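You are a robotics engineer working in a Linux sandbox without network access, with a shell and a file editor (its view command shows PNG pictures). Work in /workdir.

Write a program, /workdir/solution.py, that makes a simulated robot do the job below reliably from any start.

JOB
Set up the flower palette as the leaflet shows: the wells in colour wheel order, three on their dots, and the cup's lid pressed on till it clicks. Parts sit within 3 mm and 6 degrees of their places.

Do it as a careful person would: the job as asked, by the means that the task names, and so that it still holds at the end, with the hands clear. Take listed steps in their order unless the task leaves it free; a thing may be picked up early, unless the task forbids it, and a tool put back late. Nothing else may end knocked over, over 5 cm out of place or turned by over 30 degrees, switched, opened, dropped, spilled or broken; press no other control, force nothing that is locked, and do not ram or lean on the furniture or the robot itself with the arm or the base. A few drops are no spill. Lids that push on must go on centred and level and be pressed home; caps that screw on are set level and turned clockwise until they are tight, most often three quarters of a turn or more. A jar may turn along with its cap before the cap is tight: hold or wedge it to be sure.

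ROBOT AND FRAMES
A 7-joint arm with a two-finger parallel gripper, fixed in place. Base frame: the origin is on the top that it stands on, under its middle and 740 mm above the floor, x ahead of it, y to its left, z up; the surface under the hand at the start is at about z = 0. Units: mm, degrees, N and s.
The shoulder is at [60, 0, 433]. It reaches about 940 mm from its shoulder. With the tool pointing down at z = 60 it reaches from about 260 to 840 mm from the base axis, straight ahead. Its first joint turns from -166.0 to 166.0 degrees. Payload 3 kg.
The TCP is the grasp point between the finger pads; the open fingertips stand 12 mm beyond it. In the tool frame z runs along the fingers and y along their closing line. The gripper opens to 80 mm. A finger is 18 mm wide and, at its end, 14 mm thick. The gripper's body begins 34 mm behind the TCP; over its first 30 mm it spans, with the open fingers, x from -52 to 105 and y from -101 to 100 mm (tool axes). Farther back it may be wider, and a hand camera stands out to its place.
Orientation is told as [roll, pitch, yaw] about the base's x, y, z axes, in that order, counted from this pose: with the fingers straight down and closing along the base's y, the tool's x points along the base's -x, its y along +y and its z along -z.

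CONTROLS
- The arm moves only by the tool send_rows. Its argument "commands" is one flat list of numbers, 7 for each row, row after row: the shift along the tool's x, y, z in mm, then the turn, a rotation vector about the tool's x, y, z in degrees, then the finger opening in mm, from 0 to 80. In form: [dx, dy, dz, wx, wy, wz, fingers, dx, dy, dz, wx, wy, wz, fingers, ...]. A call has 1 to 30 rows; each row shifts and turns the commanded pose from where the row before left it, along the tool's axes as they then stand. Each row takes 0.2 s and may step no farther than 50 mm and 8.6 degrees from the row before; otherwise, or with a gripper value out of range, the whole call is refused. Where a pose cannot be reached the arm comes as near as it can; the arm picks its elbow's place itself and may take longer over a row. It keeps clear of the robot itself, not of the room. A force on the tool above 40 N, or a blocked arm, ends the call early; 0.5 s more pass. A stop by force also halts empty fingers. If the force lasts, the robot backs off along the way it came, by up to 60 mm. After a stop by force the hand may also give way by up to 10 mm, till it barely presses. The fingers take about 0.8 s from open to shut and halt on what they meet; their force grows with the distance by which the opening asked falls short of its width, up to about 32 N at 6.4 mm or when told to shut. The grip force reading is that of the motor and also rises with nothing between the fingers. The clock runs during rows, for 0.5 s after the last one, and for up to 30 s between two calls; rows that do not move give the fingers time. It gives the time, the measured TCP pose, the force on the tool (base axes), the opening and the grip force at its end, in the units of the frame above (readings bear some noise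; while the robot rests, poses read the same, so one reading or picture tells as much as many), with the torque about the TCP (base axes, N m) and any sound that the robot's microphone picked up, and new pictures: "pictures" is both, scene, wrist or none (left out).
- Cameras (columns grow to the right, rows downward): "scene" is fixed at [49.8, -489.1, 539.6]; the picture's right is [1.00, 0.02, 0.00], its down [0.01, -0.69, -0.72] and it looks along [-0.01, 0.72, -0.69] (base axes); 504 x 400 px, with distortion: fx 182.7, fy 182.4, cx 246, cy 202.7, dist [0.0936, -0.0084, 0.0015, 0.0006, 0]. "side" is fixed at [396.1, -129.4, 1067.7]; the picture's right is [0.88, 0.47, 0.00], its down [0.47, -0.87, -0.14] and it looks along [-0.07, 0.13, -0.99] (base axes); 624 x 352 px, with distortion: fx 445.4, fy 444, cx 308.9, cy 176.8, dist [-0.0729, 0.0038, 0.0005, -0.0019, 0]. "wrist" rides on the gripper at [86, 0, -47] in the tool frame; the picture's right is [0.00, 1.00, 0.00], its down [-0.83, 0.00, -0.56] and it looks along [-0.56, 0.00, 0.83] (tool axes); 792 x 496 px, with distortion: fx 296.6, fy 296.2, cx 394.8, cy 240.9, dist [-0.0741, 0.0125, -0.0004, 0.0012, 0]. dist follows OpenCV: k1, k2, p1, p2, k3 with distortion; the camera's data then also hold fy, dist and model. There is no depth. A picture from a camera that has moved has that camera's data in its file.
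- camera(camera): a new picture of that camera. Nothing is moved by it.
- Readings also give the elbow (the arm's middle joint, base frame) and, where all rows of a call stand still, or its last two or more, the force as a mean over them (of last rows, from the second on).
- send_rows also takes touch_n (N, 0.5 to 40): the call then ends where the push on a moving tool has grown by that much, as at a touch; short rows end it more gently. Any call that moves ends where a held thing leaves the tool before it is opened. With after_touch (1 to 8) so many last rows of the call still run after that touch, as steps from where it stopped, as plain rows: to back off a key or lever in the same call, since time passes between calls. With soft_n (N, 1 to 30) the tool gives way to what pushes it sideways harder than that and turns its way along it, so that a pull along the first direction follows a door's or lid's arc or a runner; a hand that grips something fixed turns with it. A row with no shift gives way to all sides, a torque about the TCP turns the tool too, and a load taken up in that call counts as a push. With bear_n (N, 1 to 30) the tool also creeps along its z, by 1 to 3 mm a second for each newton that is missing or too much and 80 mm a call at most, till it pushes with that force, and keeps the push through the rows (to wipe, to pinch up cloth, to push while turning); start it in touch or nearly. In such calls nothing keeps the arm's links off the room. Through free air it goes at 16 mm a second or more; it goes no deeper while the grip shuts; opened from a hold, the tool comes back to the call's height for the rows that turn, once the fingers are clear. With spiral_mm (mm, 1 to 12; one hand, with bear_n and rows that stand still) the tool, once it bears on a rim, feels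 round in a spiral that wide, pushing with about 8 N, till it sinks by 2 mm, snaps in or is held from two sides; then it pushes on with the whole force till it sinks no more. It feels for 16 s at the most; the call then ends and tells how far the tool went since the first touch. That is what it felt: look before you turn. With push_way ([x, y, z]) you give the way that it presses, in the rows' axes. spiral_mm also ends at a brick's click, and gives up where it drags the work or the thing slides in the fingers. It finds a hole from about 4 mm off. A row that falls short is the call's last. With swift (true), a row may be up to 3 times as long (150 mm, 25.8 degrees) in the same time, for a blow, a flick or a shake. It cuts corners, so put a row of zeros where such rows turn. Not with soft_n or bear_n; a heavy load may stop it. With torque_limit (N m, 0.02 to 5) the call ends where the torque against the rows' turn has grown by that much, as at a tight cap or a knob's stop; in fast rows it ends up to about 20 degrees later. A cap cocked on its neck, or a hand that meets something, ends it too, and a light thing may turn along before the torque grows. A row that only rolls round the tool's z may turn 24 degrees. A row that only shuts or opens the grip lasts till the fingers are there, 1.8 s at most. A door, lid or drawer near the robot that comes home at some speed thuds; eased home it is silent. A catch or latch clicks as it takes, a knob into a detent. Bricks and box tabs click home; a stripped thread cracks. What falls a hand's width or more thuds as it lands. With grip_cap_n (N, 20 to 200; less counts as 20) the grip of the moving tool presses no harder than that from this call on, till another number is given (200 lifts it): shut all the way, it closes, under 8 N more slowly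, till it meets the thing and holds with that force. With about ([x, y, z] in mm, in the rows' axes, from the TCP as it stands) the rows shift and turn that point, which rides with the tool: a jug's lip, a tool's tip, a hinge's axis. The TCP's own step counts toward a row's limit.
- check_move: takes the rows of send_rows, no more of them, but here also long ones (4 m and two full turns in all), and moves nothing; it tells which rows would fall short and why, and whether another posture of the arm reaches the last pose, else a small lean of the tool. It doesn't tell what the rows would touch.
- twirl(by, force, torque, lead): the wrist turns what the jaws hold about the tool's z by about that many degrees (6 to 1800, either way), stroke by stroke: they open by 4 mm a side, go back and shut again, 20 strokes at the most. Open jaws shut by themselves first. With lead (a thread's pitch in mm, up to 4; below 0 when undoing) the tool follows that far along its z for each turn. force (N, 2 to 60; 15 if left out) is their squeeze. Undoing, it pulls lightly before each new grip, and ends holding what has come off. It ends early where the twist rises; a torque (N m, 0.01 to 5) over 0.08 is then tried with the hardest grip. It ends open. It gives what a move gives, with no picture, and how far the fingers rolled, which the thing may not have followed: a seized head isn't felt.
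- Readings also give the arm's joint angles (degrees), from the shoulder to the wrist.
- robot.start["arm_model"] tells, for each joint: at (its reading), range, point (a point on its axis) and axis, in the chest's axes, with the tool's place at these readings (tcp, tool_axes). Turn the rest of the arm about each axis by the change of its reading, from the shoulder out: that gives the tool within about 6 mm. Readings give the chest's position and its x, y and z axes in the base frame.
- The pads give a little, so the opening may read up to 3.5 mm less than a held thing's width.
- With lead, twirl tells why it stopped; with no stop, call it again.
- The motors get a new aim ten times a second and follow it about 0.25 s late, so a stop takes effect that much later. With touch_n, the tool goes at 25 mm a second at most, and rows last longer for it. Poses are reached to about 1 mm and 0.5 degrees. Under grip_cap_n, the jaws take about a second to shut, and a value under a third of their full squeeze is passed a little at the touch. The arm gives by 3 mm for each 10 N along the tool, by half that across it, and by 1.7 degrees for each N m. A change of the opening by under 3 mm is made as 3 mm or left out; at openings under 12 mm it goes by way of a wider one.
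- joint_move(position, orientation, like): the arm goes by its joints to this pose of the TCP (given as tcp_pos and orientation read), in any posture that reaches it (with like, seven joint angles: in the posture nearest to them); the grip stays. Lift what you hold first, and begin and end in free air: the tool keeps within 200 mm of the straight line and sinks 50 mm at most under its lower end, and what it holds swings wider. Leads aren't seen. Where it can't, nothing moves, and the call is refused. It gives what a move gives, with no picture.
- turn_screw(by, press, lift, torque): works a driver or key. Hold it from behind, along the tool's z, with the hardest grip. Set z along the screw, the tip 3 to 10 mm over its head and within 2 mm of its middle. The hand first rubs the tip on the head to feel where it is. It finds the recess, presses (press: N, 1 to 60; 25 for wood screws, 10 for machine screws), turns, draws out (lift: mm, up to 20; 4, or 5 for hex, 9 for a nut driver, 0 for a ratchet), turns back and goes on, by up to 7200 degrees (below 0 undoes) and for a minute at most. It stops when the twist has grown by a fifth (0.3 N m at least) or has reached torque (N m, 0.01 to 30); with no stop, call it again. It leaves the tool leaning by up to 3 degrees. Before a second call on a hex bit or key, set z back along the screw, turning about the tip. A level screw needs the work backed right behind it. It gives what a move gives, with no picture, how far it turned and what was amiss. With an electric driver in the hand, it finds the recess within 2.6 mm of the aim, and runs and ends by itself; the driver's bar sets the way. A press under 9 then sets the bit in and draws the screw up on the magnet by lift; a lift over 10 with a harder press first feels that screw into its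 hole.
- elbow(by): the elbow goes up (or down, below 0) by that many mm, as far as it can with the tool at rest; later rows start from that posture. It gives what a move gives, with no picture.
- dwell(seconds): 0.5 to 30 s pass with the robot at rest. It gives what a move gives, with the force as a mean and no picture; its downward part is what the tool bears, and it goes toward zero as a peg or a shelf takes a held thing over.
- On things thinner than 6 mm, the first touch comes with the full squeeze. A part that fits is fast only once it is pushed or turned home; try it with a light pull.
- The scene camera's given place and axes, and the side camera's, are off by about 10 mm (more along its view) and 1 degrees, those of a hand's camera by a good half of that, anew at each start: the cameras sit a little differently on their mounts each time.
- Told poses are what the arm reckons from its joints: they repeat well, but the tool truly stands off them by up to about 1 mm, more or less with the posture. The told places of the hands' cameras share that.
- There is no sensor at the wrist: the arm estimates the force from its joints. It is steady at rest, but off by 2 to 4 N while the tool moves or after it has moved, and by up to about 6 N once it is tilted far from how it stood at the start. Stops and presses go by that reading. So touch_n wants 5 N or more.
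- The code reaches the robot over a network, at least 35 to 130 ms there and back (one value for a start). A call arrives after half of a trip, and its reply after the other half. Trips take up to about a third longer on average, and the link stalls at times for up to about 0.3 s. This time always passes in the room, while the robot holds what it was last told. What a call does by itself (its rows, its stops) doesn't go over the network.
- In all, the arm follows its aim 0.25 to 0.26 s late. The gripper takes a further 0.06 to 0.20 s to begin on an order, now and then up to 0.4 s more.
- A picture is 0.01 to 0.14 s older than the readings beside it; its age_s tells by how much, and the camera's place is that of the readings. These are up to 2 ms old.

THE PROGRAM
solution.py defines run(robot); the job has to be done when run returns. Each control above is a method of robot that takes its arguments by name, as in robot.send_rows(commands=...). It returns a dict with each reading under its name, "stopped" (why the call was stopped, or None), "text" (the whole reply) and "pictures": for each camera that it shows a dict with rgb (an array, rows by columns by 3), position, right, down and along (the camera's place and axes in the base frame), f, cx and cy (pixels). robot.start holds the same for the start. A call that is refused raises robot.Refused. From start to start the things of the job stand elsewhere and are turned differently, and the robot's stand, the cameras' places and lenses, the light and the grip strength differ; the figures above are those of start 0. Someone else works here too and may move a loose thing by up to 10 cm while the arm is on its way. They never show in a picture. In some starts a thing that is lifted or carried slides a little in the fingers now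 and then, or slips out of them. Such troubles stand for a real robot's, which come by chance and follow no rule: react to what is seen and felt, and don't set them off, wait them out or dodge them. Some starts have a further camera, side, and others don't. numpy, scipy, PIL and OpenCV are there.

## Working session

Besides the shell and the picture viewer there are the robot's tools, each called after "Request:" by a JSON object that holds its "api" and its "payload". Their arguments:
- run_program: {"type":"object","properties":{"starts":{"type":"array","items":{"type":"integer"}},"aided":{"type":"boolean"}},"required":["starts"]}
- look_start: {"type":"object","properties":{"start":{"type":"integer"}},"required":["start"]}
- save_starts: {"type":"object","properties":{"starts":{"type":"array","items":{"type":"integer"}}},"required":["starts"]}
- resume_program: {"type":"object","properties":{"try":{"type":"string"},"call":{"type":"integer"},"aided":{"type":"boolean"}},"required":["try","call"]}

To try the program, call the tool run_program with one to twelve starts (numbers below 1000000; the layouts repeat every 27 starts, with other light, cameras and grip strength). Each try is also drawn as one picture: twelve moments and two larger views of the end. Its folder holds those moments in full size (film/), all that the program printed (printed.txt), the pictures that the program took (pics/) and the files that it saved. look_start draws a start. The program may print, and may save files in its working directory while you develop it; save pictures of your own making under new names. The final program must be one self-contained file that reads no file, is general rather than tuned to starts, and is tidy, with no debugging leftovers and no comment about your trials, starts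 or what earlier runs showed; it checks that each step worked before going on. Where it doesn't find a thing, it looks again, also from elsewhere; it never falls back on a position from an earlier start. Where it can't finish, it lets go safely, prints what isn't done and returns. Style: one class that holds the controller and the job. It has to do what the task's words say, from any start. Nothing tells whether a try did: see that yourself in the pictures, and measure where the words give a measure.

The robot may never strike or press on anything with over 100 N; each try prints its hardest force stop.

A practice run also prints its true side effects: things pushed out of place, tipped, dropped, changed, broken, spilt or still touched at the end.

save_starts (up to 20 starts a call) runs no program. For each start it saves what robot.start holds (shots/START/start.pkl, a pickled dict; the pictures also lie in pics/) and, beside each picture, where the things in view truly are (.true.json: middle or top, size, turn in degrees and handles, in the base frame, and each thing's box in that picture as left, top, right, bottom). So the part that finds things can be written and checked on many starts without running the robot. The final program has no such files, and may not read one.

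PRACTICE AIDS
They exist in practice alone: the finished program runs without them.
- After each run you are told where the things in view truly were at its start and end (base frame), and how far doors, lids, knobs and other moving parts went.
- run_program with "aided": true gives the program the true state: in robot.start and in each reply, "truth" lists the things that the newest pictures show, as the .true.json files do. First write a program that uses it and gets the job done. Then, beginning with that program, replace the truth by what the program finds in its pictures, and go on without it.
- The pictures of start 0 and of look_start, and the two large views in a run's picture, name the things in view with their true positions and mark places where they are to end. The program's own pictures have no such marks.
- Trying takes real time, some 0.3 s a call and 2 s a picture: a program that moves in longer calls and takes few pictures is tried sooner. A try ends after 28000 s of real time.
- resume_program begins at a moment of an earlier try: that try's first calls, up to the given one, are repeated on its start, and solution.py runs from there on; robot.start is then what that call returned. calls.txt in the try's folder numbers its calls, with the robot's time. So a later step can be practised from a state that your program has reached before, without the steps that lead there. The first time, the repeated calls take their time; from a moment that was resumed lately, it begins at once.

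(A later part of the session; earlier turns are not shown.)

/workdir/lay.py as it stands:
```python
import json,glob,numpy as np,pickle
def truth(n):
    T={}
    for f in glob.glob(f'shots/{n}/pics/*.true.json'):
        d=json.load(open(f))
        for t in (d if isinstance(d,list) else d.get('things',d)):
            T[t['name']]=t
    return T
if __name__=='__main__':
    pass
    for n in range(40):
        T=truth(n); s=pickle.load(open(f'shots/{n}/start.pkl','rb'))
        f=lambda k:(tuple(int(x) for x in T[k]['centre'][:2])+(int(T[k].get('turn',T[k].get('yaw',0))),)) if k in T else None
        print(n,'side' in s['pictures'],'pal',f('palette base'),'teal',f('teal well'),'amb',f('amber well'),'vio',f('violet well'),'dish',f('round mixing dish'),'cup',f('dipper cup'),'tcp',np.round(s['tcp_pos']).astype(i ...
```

```bash
cd /workdir && sed -n 830,1130p solution.py
```

```text
            eye = place + distance * hand[:3, :3] @ (0.45, 0, 0.89)
            if not self.hidden(eye, place[None], self.stand + self.furniture, 5)[0]:
                hands.append(shifted(hand, eye - hand[:3, :3] @ CAMERA))
        return self.look() if self.go_to(hands) else None

    def furnish(self, foot):
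        self.furniture = [(foot, self.solid(block)) for block in [LEAFLET] + KEEP_OUT]

    def find_palette(self):
        """Sweep round with the arm drawn in until the three dots show."""
        x, y = (self.hand()[:3, 3] - SHOULDER)[:2]
        for bearing in (np.degrees(np.arctan2(y, x)), 0, 40, -40, 20, -20, 80, -80, 120, -120):
            if self.go_to([pose(*SHOULDER[:2], yaw=bearing) @ pose(260, 0, 300, 180, -15)]):
                view = self.look()
                found = self.dots(view)
                if found:
                    self.parts["palette"] = found[0]
                    return view, found[1]
        raise RuntimeError("the palette was not found")

    def survey(self):
        """Find the palette, the camera's seat on its mount and the leaflet. Returns the views taken."""
        sightings = [self.find_palette()]
        palette = self.parts["palette"]
        self.furnish(palette @ pose(145))
        views = ((180, 0, 280), (180, 130, 240), (110, 0, 230), (180, -130, 240), (250, 0, 230),
                 (150, 90, 300), (210, -90, 300), (180, 0, 200), (180, 0, 330))
        for turn, aside, distance in views:
            place, yaws = placed(palette, np.array([0, aside, 14])), heading(palette) + turn + np.array([-15, 0, 15])
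            view = self.look_at(place, distance, yaws) if len(sightings) < 6 else None
            found = view and self.dots(view)
            if found:
                sightings.append((view, found[1]))
        self.calibrate(sightings)
        views = [view for view, _ in sightings]
        floor = np.concatenate([self.colours(view, self.parts["palette"], circle(35), 14) for view in views])
        self.white = np.median(floor / floor.mean(1, keepdims=True), 0)
        self.furnish(self.leaflet_foot(views))
        return views

    def scan(self, view, names):
        """Note those of the parts that are not yet known and show in this picture."""
        for name in names:
            if name not in self.parts:
                frame, quality = self.spot(view, name)
                if quality:
                    self.parts[name] = frame

    def search(self, names, last_seen=None):
        """Look at one place after another till these parts are known, round where they were last seen first."""
        grid = box((0, -220, -440), (300, -300, 100, -100, 500, -500), (20,))
        places = placed(self.parts["palette"], grid[np.argsort(np.hypot(3 * grid[:, 0], np.abs(grid[:, 1]) - 300))])
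        if last_seen is not None:
            places = np.r_[level(last_seen[:2, 3] + np.r_[[(0, 0)], circle(90, 4), circle(170, 6)], 20), places]
        for index, place in enumerate(places):
            if all(name in self.parts for name in names):
                break
            distance = 190 if last_seen is not None and not index else 260
            view = self.look_at(place, distance, np.arange(0, 360, 60) + next(self.headings))
            if view:
                self.scan(view, names)

    def measure(self, view, name):
        """Renew a part's pose from a picture, and that of all that sits on the palette with the palette's."""
        old = self.parts[name]
        guess, play, shifts = (old, 2, box(*[(0, 8, -8)] * 3)) if fallen(old) else (upright(old), 0.5, [(0, 0, 0)])
        new, quality = max((self.match(view, name, shifted(guess, shift), (3, 3, 2, 3, play, play))
                            for shift in shifts), key=lambda fit: fit[1])
        if quality < (0.3 if name == "palette" else 0.52):
            elsewhere, rival = self.spot(view, name)
            if rival > quality + 0.03:
                new, quality = elsewhere, rival
        if quality:
            for moved in {name} | (self.home if name == "palette" else set()):
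                self.parts[moved] = new @ np.linalg.inv(old) @ self.parts[moved]
        return quality > 0

    def measure_grip(self, view):
        """Renew the held part's pose in the hand. A slide counts only if it suits the picture clearly better."""
        load, known = self.held, self.hand() @ self.held.grip
        shapes = [np.diag([1, squash, 1, 1]) for squash in ((1, 0.92) if load.name == "lid" else (1,))]

        def best(slides, spread):
            return max((self.match(view, load.name, known @ slide @ shape, spread)
                        for slide in slides for shape in shapes), key=lambda fit: fit[1])

        frame, quality = best([pose()], (0.6, 0.6, 0.05, 0.4, 0.1, 0.1))
        if quality < 0.6:
            tilts, play = ((0, 7, -7, 14, -14), 2) if load.name in PAINTS else ((0,), 0.3)
            slides = [pose(z=10 - drop, pitch=tilt) @ pose(z=-10) for drop in (0, 6, 12) for tilt in tilts]
            slid, rival = best(slides, (0.6, 0.6, 2, 0.4, play, 0.3))
            if rival > quality + 0.1 + 0.006 * np.linalg.norm(turn_between(known, slid)):
                frame, quality = slid, rival
        if quality:
            frame[:3, :3] = Rotation.from_matrix(frame[:3, :3]).as_matrix()
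            load.grip = np.linalg.inv(self.hand()) @ frame

    # Planning. A load is a part as it sits in the hand; a way leads the hand to it and back.

    def loads(self, name, askew=False):
        """The grips for a part. Those askew take a well across its slanting sides, only to move it."""
        height, width, release = HOLDS[self.kind(name)][:3]
        if name not in PAINTS:
            turns, leans = (0,), (0,) if name == "lid" else (0, 20)
        elif askew:
            turns = [turn + flip for turn in (0, 25, -25, 45, -45, 70, -70, 90) for flip in (0, 180)]
            leans = (0, 30, -25, -33)
        else:
            turns, leans = (0, 180), (0, 12, -10, 24, -16, 30, 35)
        for turn, lean in itertools.product(turns, leans):
            sine, cosine = np.sin(np.radians(lean)), np.cos(np.radians(lean))
            hand = pose(yaw=turn) @ pose(-6 * sine, 0, height + 12 * cosine + 9 * abs(sine), pitch=-lean)
            load = SimpleNamespace(name=name, width=width, opening=width + 16, release=release,
                                   rest=pose(), fall=pose(), cost=1.5 * abs(lean) + 80 * (lean < -30))
            if turn % 180:
                load.width = np.ptp(PETAL @ hand[:2, 1])
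                load.opening = load.release = load.width + 14
                load.cost += 60
            elif name in PAINTS:
                hand = shifted(hand, (9,))
                if name in self.parts and not differ(self.parts[name], self.target(name), 10, 15):
                    load.opening = release + 2
            load.grip = np.linalg.inv(hand)
            yield load

    def righting_loads(self, name):
        """The grips for a part that has fallen over. It is turned up so far that it drops onto its foot when let go.

        One that is upside down is first turned onto its side. Where the fingers have no room, it is moved as it lies.
        """
        def resting(bearing, angle):
            tipped = pose(yaw=bearing, pitch=-angle) @ pose(yaw=-bearing)
            return shifted(tipped, (0, 0, -placed(tipped, body)[:, 2].min()))

        frame, body = self.parts[name], BODIES[self.kind(name)][0]
        met = sum(not differ(barred, frame, 40, 180) for barred in self.barred)
        if tilt(frame) < 120:
            slant, bearings, shorts = tilt(frame), [np.degrees(np.arctan2(frame[2, 1], frame[2, 0]))], (0, 18, 30)
            holds = [(0, 8), (180, 8), (90, 15), (270, 15)]
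        else:
            slant, bearings, shorts = 180, (90, -90), (90, 100, 110)
            holds = [(turn, 16 if met else 8) for turn in range(0, 360, 45)]
        for bearing, short, (turn, height), lean in itertools.product(
                bearings, (*shorts, slant), holds, (38, 28, 15, 0, -15, -28)):
            middle = pose(z=body[:, 2].max() / 2, yaw=bearing, pitch=slant)
            hand = middle @ pose(yaw=turn, pitch=-lean) @ pose(z=height)
            rest, width = resting(bearing, short), np.ptp(body @ hand[:3, 1]) + 3
            cost = abs(lean) + tilt(rest @ hand) + (2 * (short % 90) if short in shorts else 600 / (1 + 3 * met))
            if tilt(rest @ hand) < 42:
                yield SimpleNamespace(
                    name=name, width=width, opening=width + 12, release=width + 12, grip=np.linalg.inv(hand), rest=rest,
                    fall=np.linalg.inv(rest) @ resting(bearing, 90 * round(short / 90)), cost=cost + turn % 90)

    def target(self, name):
        support, seat = STEPS[name]
        return upright(self.parts[support] @ seat)

    def standing(self, frame):
        """The pose made level, and no lower than the palette's floor where it is over that."""
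        sunk = 0 if differ(frame, self.parts["palette"], 131, 180) else max(14 - frame[2, 3], 0)
        return shifted(upright(frame), (0, 0, sunk))

    def turned(self, name, frame):
        """The poses that are as good as this one for the part."""
        return [frame] if name in PAINTS or fallen(frame) else [frame @ pose(yaw=yaw) for yaw in range(0, 360, 30)]

    def way_to(self, load, frame, opening, spare=-4.0):
        """How the hand gets to a part at this pose, with the postures it may begin from, or None."""
        hand = frame @ np.linalg.inv(load.grip)
        if sum(not differ(hand, barred, 5, 3) for barred in self.barred) > 2:
            return None
        above = shifted(hand, (0, 0, HOLDS[self.kind(load.name)].rise))
        descent, things = np.linspace(hand, above, 3), self.things(load.name)
        room = self.hand_room(descent, opening, load).min()
        if room < spare or self.low_room(descent, opening, things).min() < min(spare / 2, 0):
            return None
        ways, limits = self.stand[0][1]
        away = ways[(ways[:, :2] @ hand[:2, 3] - limits - 1000 * np.abs(ways[:, 2])).argmax(), :2]
        low, low_cost = self.postures(hand, 5 + spare / 2)
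        for back, up in ((0, 28), (25, 28), (50, 28), (0, 60), (80, 28), (50, 5), (90, 5)) if len(low) else ():
            hover = shifted(above, (*back * away, up))
            path = np.linspace(above, hover, 5)[1:]
            eye, top = placed(hover, CAMERA), frame[None, :3, 3] + (0, 0, 20)
            if (self.hand_room(path, opening, load).min() > spare
                    and self.low_room(path, opening, things, load).min() > 3
                    and not self.hidden(eye, top, self.stand[:1], 4)[0]):
                high, high_cost = self.postures(hover, 9 + 2 * min(len(self.failed), 4))
                if len(high):
                    break
        else:
            return None
        change = np.abs(high[:, None] - low).max(2)
        cost = np.where(change < 30, low_cost + change, np.inf).min(1, initial=np.inf) + 0.5 * high_cost
        cost += 6 * max(12 - room, 0) + 0.2 * back
        best = np.argsort(cost)[:min(np.isfinite(cost).sum(), 80)]
        if not len(best):
            return None
        return SimpleNamespace(frame=frame, hand=hand, above=above, hover=hover, joints=high[best], cost=cost[best])

    def ways_to(self, load, frames, opening, spare=-4.0):
        return [way for way in (self.way_to(load, frame, opening, spare) for frame in frames) if way]

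    def ways_to_rest(self, load, places, spare=-4.0):
        return self.ways_to(load, [place @ load.rest for place in places], load.release, spare)

    def plan(self, loads, sources, targets, spare):
        """The best grip and way to take a part from one of the sources to one of the targets, or None."""
        best = None
        for load in loads:
            if best and load.cost + 40 > best.cost:
                continue
            takes = self.ways_to(load, sources, load.opening, spare)
            puts = self.ways_to_rest(load, targets, spare) if takes else []
            for take, put in itertools.product(takes, puts):
                onward = (put.cost + 0.25 * np.abs(take.joints[:, None] - put.joints).sum(2)).min(1)
                cost = load.cost + take.cost + onward + 0.25 * np.abs(take.joints - self.joints()).sum(1)
                if not best or cost.min() < best.cost:
                    best = SimpleNamespace(cost=cost.min(), load=load, take=take, onward=onward, targets=targets)
        return best

    def spare_places(self, name):
        """Poses for a part where parts stood before, clear of the stand if may be."""
        radius = np.abs(BODIES[self.kind(name)][0][:, :2]).max()
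        things = self.things() if fallen(self.parts[name]) else self.things(name)
        free = [spot for spot in self.spots if self.gaps(spot[:3, 3] + (0, 0, 5), things) > radius + 8]
        free = [spot for spot in free if self.gaps(spot[:3, 3] + (0, 0, 85), self.stand[:1]) > 110] or free
        return [spot @ pose(yaw=yaw) for spot in free[:2] + free[2:][-1:] for yaw in range(0, 360, 45)]

    def plan_step(self, name):
        """Plan to put a part in its place, or else first where it stands level and can be taken better."""
        source = self.parts[name] if fallen(self.parts[name]) else self.standing(self.parts[name])
        sources, targets = self.turned(name, source), self.turned(name, self.target(name))
        awry = fallen(source) or not differ(source, targets[0], 15, 180)
        for spare in (1.5, -1.5):
            plan = None if awry else self.plan(self.loads(name), sources, targets, spare)
            if not plan:
                loads = [load for load in self.loads(name) if self.ways_to_rest(load, targets, spare)][:3]
                places = [place for place in self.spare_places(name)
                          if any(self.way_to(load, place, load.opening, 15) for load in loads)]
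                loads = self.righting_loads(name) if fallen(source) else self.loads(name, askew=True)
                plan = self.plan(loads, sources, places[:6], spare)
            if plan:
                return plan
        return None

    # Handling.

    def arrive(self, ways, onward=0.0):
        """Travel to the start of the handiest way that the arm can follow to its end, and return that way."""
        for _ in range(4):
            options = []
            for way in ways:
                cost = way.cost + onward + 0.25 * np.abs(way.joints - self.joints()).sum(1)
                cost += sum(300 * (np.abs(way.joints - failed).max(1) < 20) for failed in self.failed)
                options.append((cost.min(), way.joints[cost.argmin()], way))
            if not options:
                break
            _, joints, way = min(options, key=lambda option: option[0])
            if self.travel(joints):
                if self.reachable(way.above, way.hand):
                    return way
                self.barred.append(way.hand)
            self.failed.append(joints)
        raise RuntimeError("the arm can't get there")

    def go_back(self):
        way, self.way_back = self.way_back, self.way_back[-1:]
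        if way:
            self.glide(*way, step=12)
        self.way_back = []

    def lose(self, name, last_seen):
        """Search for a part that is not where it was, and for all that may have moved along on its tray."""
        self.go_back()
        if name == "palette":
            view = self.look_at(last_seen[:3, 3], 300)
            return view and self.measure(view, name)
        if name not in self.lost:
            self.forget_spots(last_seen, 260)
        self.home.discard(name)
        self.lost[name] = last_seen
        lost = [other for other in STEPS if other == name or other in self.parts and other not in self.home
                and not differ(self.parts[other], last_seen, 260, 180) and not (self.held and self.held.name == other)]
        self.parts = {other: frame for other, frame in self.parts.items() if other not in lost}
        self.search(lost, last_seen)

    def forget_spots(self, frame, radius):
        self.spots = [spot for spot in self.spots if differ(spot, frame, radius, 180)] or self.spots

    def draw_near(self, way):
        """Follow a way to just above its end. Returns whether nothing was met."""
        self.way_back = [way.hover]
        if not self.glide(way.above, step=5, touch=10):
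            return False
        self.way_back = [way.above, way.hover]
        return True

    def sight(self, load, way):
        """The way to a part as a new picture shows it."""
        name = load.name
        seen = self.measure(self.look(), name)
```

```bash
cd /workdir && sed -n 1130,1420p solution.py
```

```text
        seen = self.measure(self.look(), name)
        if not seen and differ(self.aim, way.above, 3, 180) or differ(self.parts[name], way.frame, 20, 180):
            self.lose(name, way.frame)
            raise RuntimeError(f"the {self.called(name)} was not where it had been")
        frame = self.parts[name]
        if not fallen(way.frame) and tilt(frame) < 28:
            frame = self.standing(frame if name in PAINTS else pose(*frame[:3, 3], heading(way.frame)))
        fresh = None if differ(frame, way.frame, 15, 12) else self.way_to(load, frame, load.opening)
        if not fresh:
            raise RuntimeError(f"the {self.called(name)} stands differently than it seemed")
        return fresh

    def take(self, plan):
        """Pick a part up as planned."""
        load, name = plan.load, plan.load.name
        self.parts[name] = plan.take.frame
        self.fingers(load.opening)
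        way = self.sight(load, self.arrive([plan.take], plan.onward))
        if self.draw_near(way):
            way = self.sight(load, way)
            self.glide(way.above, step=12)
            if not self.glide(way.hand, step=3, touch=7):
                self.glide(shifted(self.aim, (0, 0, 1.5)))
        # A finger may have come down on a tray's rim, which still leaves enough of the part to hold.
        if self.hand()[2, 3] > way.hand[2, 3] + max(6, 9.5 - way.frame[2, 3]):
            self.barred += [way.hand] * 3
            self.lose(name, way.frame)
            raise RuntimeError(f"the fingers met something above the {self.called(name)}")
        self.fingers(0)
        if self.reply["grip_width"] > load.width + 1.2:
            # The tray's rim is caught as well: take hold above it.
            self.fingers(load.opening)
            self.glide(shifted(self.aim, (0, 0, 4)))
            self.fingers(0)
        if not 0.55 * load.width < self.reply["grip_width"] < load.width + 6:
            self.fingers(load.opening)
            raise RuntimeError(f"the fingers missed the {self.called(name)}")
        load.grip = shifted(load.grip, placed(np.linalg.inv(self.hand()), way.hand[:3, 3]) * (1, 0, 1))
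        load.width, self.held = self.reply["grip_width"], load
        if way.frame[2, 3] < 8 and not fallen(way.frame):
            self.spots.append(way.frame)
        self.go_back()

    def check_lift(self):
        """Make sure that the part hangs in the fingers as it was taken."""
        taken = self.hand() @ self.held.grip
        self.measure_grip(self.look())
        lifted = self.hand() @ self.held.grip
        if taken[2, 3] - lifted[2, 3] > 5 or lifted[2, 2] < np.cos(np.radians(9)):
            raise RuntimeError(f"the {self.called(self.held.name)} has slid in the fingers")

    def line_up(self, way):
        """The way to the held part's place as a new picture shows the part and what it goes on."""
        load, name, view = self.held, self.held.name, self.look()
        support = STEPS[name][0]
        self.measure_grip(view)
        if not self.measure(view, support) and differ(self.aim, way.above, 3, 180):
            self.lose(support, self.parts[support])
            raise RuntimeError(f"the {support} was not where it had been")
        frame = self.target(name) if name in PAINTS else pose(*self.target(name)[:3, 3], heading(way.frame))
        fresh = self.way_to(load, frame, load.release)
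        if not fresh or differ(fresh.hand, way.hand, 15, 12):
            raise RuntimeError(f"the way to the {self.called(name)}'s place has changed")
        return fresh

    def lower(self, way, gap):
        """Bring the held part down to this gap over its goal, and return the goal less the arm's lag."""
        if not self.draw_near(way) or not self.glide(shifted(way.hand, (0, 0, gap)), step=4, touch=9):
            raise RuntimeError("something is in the way below the hand")
        return shifted(way.hand, 0.6 * (self.aim - self.hand())[:2, 3])

    def set_down(self, places):
        """Set the held part down at one of these spare places."""
        name, way = self.held.name, self.arrive(self.ways_to_rest(self.held, places))
        self.forget_spots(way.frame, 15)
        self.glide(shifted(self.lower(way, 16), (0, 0, -5)), step=1.5, touch=6)
        self.release()
        self.go_back()
        self.measure(self.look(), name)

    def put(self, targets):
        """Put the held part in its place, at one of these poses."""
        load = self.held
        way = self.line_up(self.arrive(self.ways_to_rest(load, targets)))
        if self.draw_near(way):
            way = self.line_up(way)
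        self.insert(self.lower(way, 5 + HOLDS[self.kind(load.name)].depth))
        if load.name == "lid":
            self.press()
        self.release()
        self.go_back()

    def insert(self, goal):
        """Lower the held part till it bears. Where it stops on the rim of its seat, feel round for the way in."""
        taps = []
        for radius, count, onward in ((0, 1, False), (1.6, 6, False), (1.2, 5, True), (3, 10, False), (1.2, 5, True)):
            for aside in circle(radius, count) + (min(taps)[1:] if onward else 0):
                rim = max(taps)[0] if taps else 0
                if taps:
                    self.glide(shifted(self.aim, (0, 0, 4)), shifted(goal, (*aside, rim + 4)))
                touched = not self.glide(shifted(goal, (*aside, -3.5)), step=1.5, touch=6)
                taps.append((self.hand()[2, 3] - goal[2, 3], *aside))
                if not touched or taps[-1][0] < max(3.6, rim - 3.5):
                    return
        raise RuntimeError(f"the {self.called(self.held.name)} doesn't go into its seat")

    def press(self):
        """Press the lid on till it clicks."""
        for force in (20, 27, 32):
            self.glide(shifted(self.aim, (0, 0, -18)), step=1, touch=force)
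            if self.clicked:
                return
        raise RuntimeError("the lid didn't click")

    def release(self):
        load, self.held = self.held, None
        self.parts[load.name] = self.hand() @ load.grip @ load.fall
        self.fingers(load.release)

    def sits(self, view, name):
        """Whether the picture shows the part sitting in its place."""
        if not view or not self.measure(view, STEPS[name][0]) or not self.measure(view, name):
            return False
        miss = np.linalg.inv(self.target(name)) @ self.parts[name]
        turned = name in PAINTS and abs(heading(miss)) > 4.5
        return np.hypot(*miss[:2, 3]) < 2.5 and abs(miss[2, 3]) < 2.5 and not turned and not fallen(miss)

    def confirm(self, view, name):
        """Note whether the part is in its place, with a second look from elsewhere if it seems not to be."""
        if name == "lid" and self.clicked or self.sits(view, name) or self.sits(
                self.look_at(self.target(name)[:3, 3] + (0, 0, 20), 160), name):
            self.home.add(name)
            self.parts[name] = self.target(name)
        else:
            self.home.discard(name)

    def review(self):
        """Look the palette over, and look closer where a well doesn't show its paint in its place."""
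        view = self.look_at(self.parts["palette"][:3, 3], 260)
        for name in PAINTS if view else ():
            if name in self.home and not self.looks_right(view, name, self.target(name)):
                self.confirm(None, name)

    def set_aside(self):
        if self.held:
            self.set_down(self.spare_places(self.held.name))

    def bring(self, name):
        """Make one attempt to bring a part to its place. Returns whether there is no more to be done for it."""
        self.set_aside()
        if name not in self.parts:
            self.search([name], self.lost.get(name))
        if name in self.home or name not in self.parts or STEPS[name][0] not in self.home | {"palette"}:
            return True
        plan = self.plan_step(name)
        if not plan:
            self.lost[name] = self.parts.pop(name)
            self.search([name], self.lost[name])
            raise RuntimeError(f"the hand has no way to take the {self.called(name)} to its place")
        self.take(plan)
        if differ(plan.targets[0], self.target(name), 20, 180):
            self.set_down(plan.targets)
        else:
            self.check_lift()
            self.put(plan.targets)
            self.confirm(self.look(), name)
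        return name in self.home

    def attempt(self, step, *arguments):
        """Do a step; where it doesn't work, say why and draw the hand back."""
        try:
            return step(*arguments)
        except (RuntimeError, ValueError, self.robot.Refused) as trouble:
            print(f"A step didn't work: {trouble}.")
        try:
            self.go_back()
        except (RuntimeError, self.robot.Refused) as trouble:
            print(f"On the way back, {trouble}.")

    def install(self, name):
        """Bring a part to its place, starting afresh whenever a step doesn't work."""
        self.failed, self.barred = [], []
        for _ in range(7):
            if self.attempt(self.bring, name):
                return

    # Making room: the hand can't reach seats that lie close to the robot's stand.

    def in_reach(self, palette, name, spare):
        """Whether a well could be put on the palette at this pose, after those that come before it."""
        before = list(STEPS)[:list(STEPS).index(name)]
        parts, self.parts = self.parts, {"palette": palette, **{other: palette @ STEPS[other][1] for other in before}}
        found = any(self.way_to(load, self.target(name), load.release, spare) for load in self.loads(name))
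        self.parts = parts
        return found

    def free_shifts(self, views):
        """The palette's shifts over bare table, least first, each with what it gains in distance from the stand."""
        centre = self.parts["palette"][:3, 3]
        for size in range(10, 43, 4):
            for shift in level(circle(size, 24), 0):
                gain = np.diff(self.gaps(centre + np.array([(0, 0, 85), shift + (0, 0, 85)]), self.stand[:1]))[0]
                if gain <= 0.6 * size:
                    continue
                rim = centre + shift + level(circle(133, 48), 0)
                rim = rim[np.linalg.norm(rim - centre, axis=1) > 141]
                if self.gaps(rim, self.furniture).min() > 2 and self.bare(views, rim).mean() > 0.8:
                    yield gain, shift[:2]

    def best_shift(self, views):
        """The least shift of the palette that brings all its seats within reach, or else the best there is."""
        none, names = [(0, np.zeros(2))], list(PAINTS)
        shifts = none + list(self.free_shifts(views))
        for spare, options in ((4, none), (12, shifts), (7, shifts), (4, shifts)):
            for _, shift in options:
                moved = shifted(self.parts["palette"], shift)
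                worst = next((name for name in names if not self.in_reach(moved, name, spare)), None)
                if worst is None:
                    return shift
                names.insert(0, names.pop(names.index(worst)))
        return max(shifts, key=lambda option: option[0])[1]

    def draw_palette(self, shift):
        """Take the palette by the web between two seats on the leading side, ease its weight and slide it along."""
        palette, way = self.parts["palette"], shift / np.linalg.norm(shift)
        pull = shift + 3.5 * way
        hands = [palette @ pose(yaw=bearing) @ pose(89.3, 0, 27.7, 180) for bearing in range(15, 360, 30)]
        self.fingers(28)
        if not self.go_to([shifted(hand, (0, 0, 60)) for hand in hands if -hand[:2, 0] @ way > 0.8
                           and self.hand_room([hand, shifted(hand, pull)], 28).min() > 2]):
            return
        above = self.aim
        if not self.measure(self.look(), "palette") or differ(palette, self.parts["palette"], 8, 4):
            return
        above = upright(self.parts["palette"] @ np.linalg.inv(palette) @ above)
        hand = shifted(above, (0, 0, -60))
        if not self.reachable(hand, shifted(hand, pull)):
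            return self.failed.append(self.joints())
        self.glide(above, shifted(hand, (0, 0, 8)), step=12)
        if self.glide(hand, step=2, touch=7):
            self.fingers(0)
            if 14 < self.reply["grip_width"] < 22:
                self.glide(shifted(hand, (0, 0, 2.5)))
                self.glide(shifted(self.aim, pull), step=2, touch=22)
                self.parts["palette"] = shifted(self.parts["palette"], (self.hand() - hand)[:2, 3])
                self.glide(shifted(self.aim, (*(-3 * way), -1.5)))
            self.fingers(28)
        self.glide(shifted(self.aim, (0, 0, 60)), step=12)
        self.measure(self.look(), "palette")

    def make_room(self, views):
        """Slide the palette a little away from the stand if need be."""
        goal = self.parts["palette"][:2, 3] + self.best_shift(views)
        for _ in range(3):
            shift = goal - self.parts["palette"][:2, 3]
            if np.linalg.norm(shift) > 3:
                self.draw_palette(shift)

    def let_go(self):
        """Leave nothing in the hand, and the hand clear of the work."""
        for _ in range(2):
            self.attempt(self.set_aside)
        if self.held:
            for _ in range(4):
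                if not self.glide(shifted(self.aim, (0, 0, -55)), step=2, touch=6):
                    break
            self.release()
            self.glide(shifted(self.aim, (0, 0, 60)), step=12)

    def work(self):
        views = self.attempt(self.survey) or self.attempt(self.survey)
        if views:
            for view in reversed(views):
                self.scan(view, STEPS)
            self.attempt(self.search, STEPS)
            self.attempt(self.make_room, views)
            for names in (["dish", *PAINTS], STEPS, STEPS):
                if not self.home.issuperset(names):
                    for name in names:
                        self.install(name)
                    self.attempt(self.review)
        self.attempt(self.let_go)
        missing = [self.called(name) for name in STEPS if name not in self.home]
        print(f"Not in place: {', '.join(missing)}." if missing else "The palette is set up.")


def run(robot):
    PaletteJob(robot).work()
```

```bash
cd /workdir && time timeout 550 python3 mock.py 9 21 2>&1 | tail -15
```

```text
== 9
The palette is set up.
  t 475 calls 300 pics 122 cpu 8 ['cal6']
== 21
The palette is set up.
  t 596 calls 375 pics 131 cpu 13 ['cal6', 'amber:via(-0,-25)', 'unreach', 'violet:via(-0,-25)', 'unreach', 'teal:via(-0,-25)']
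real	0m22.823s
user	0m22.618s
sys	0m0.200s
```

```bash
cd /workdir && cp -r src bak/src_041 && cp solution.py bak/solution_041.py
```

```text
(no output)
```

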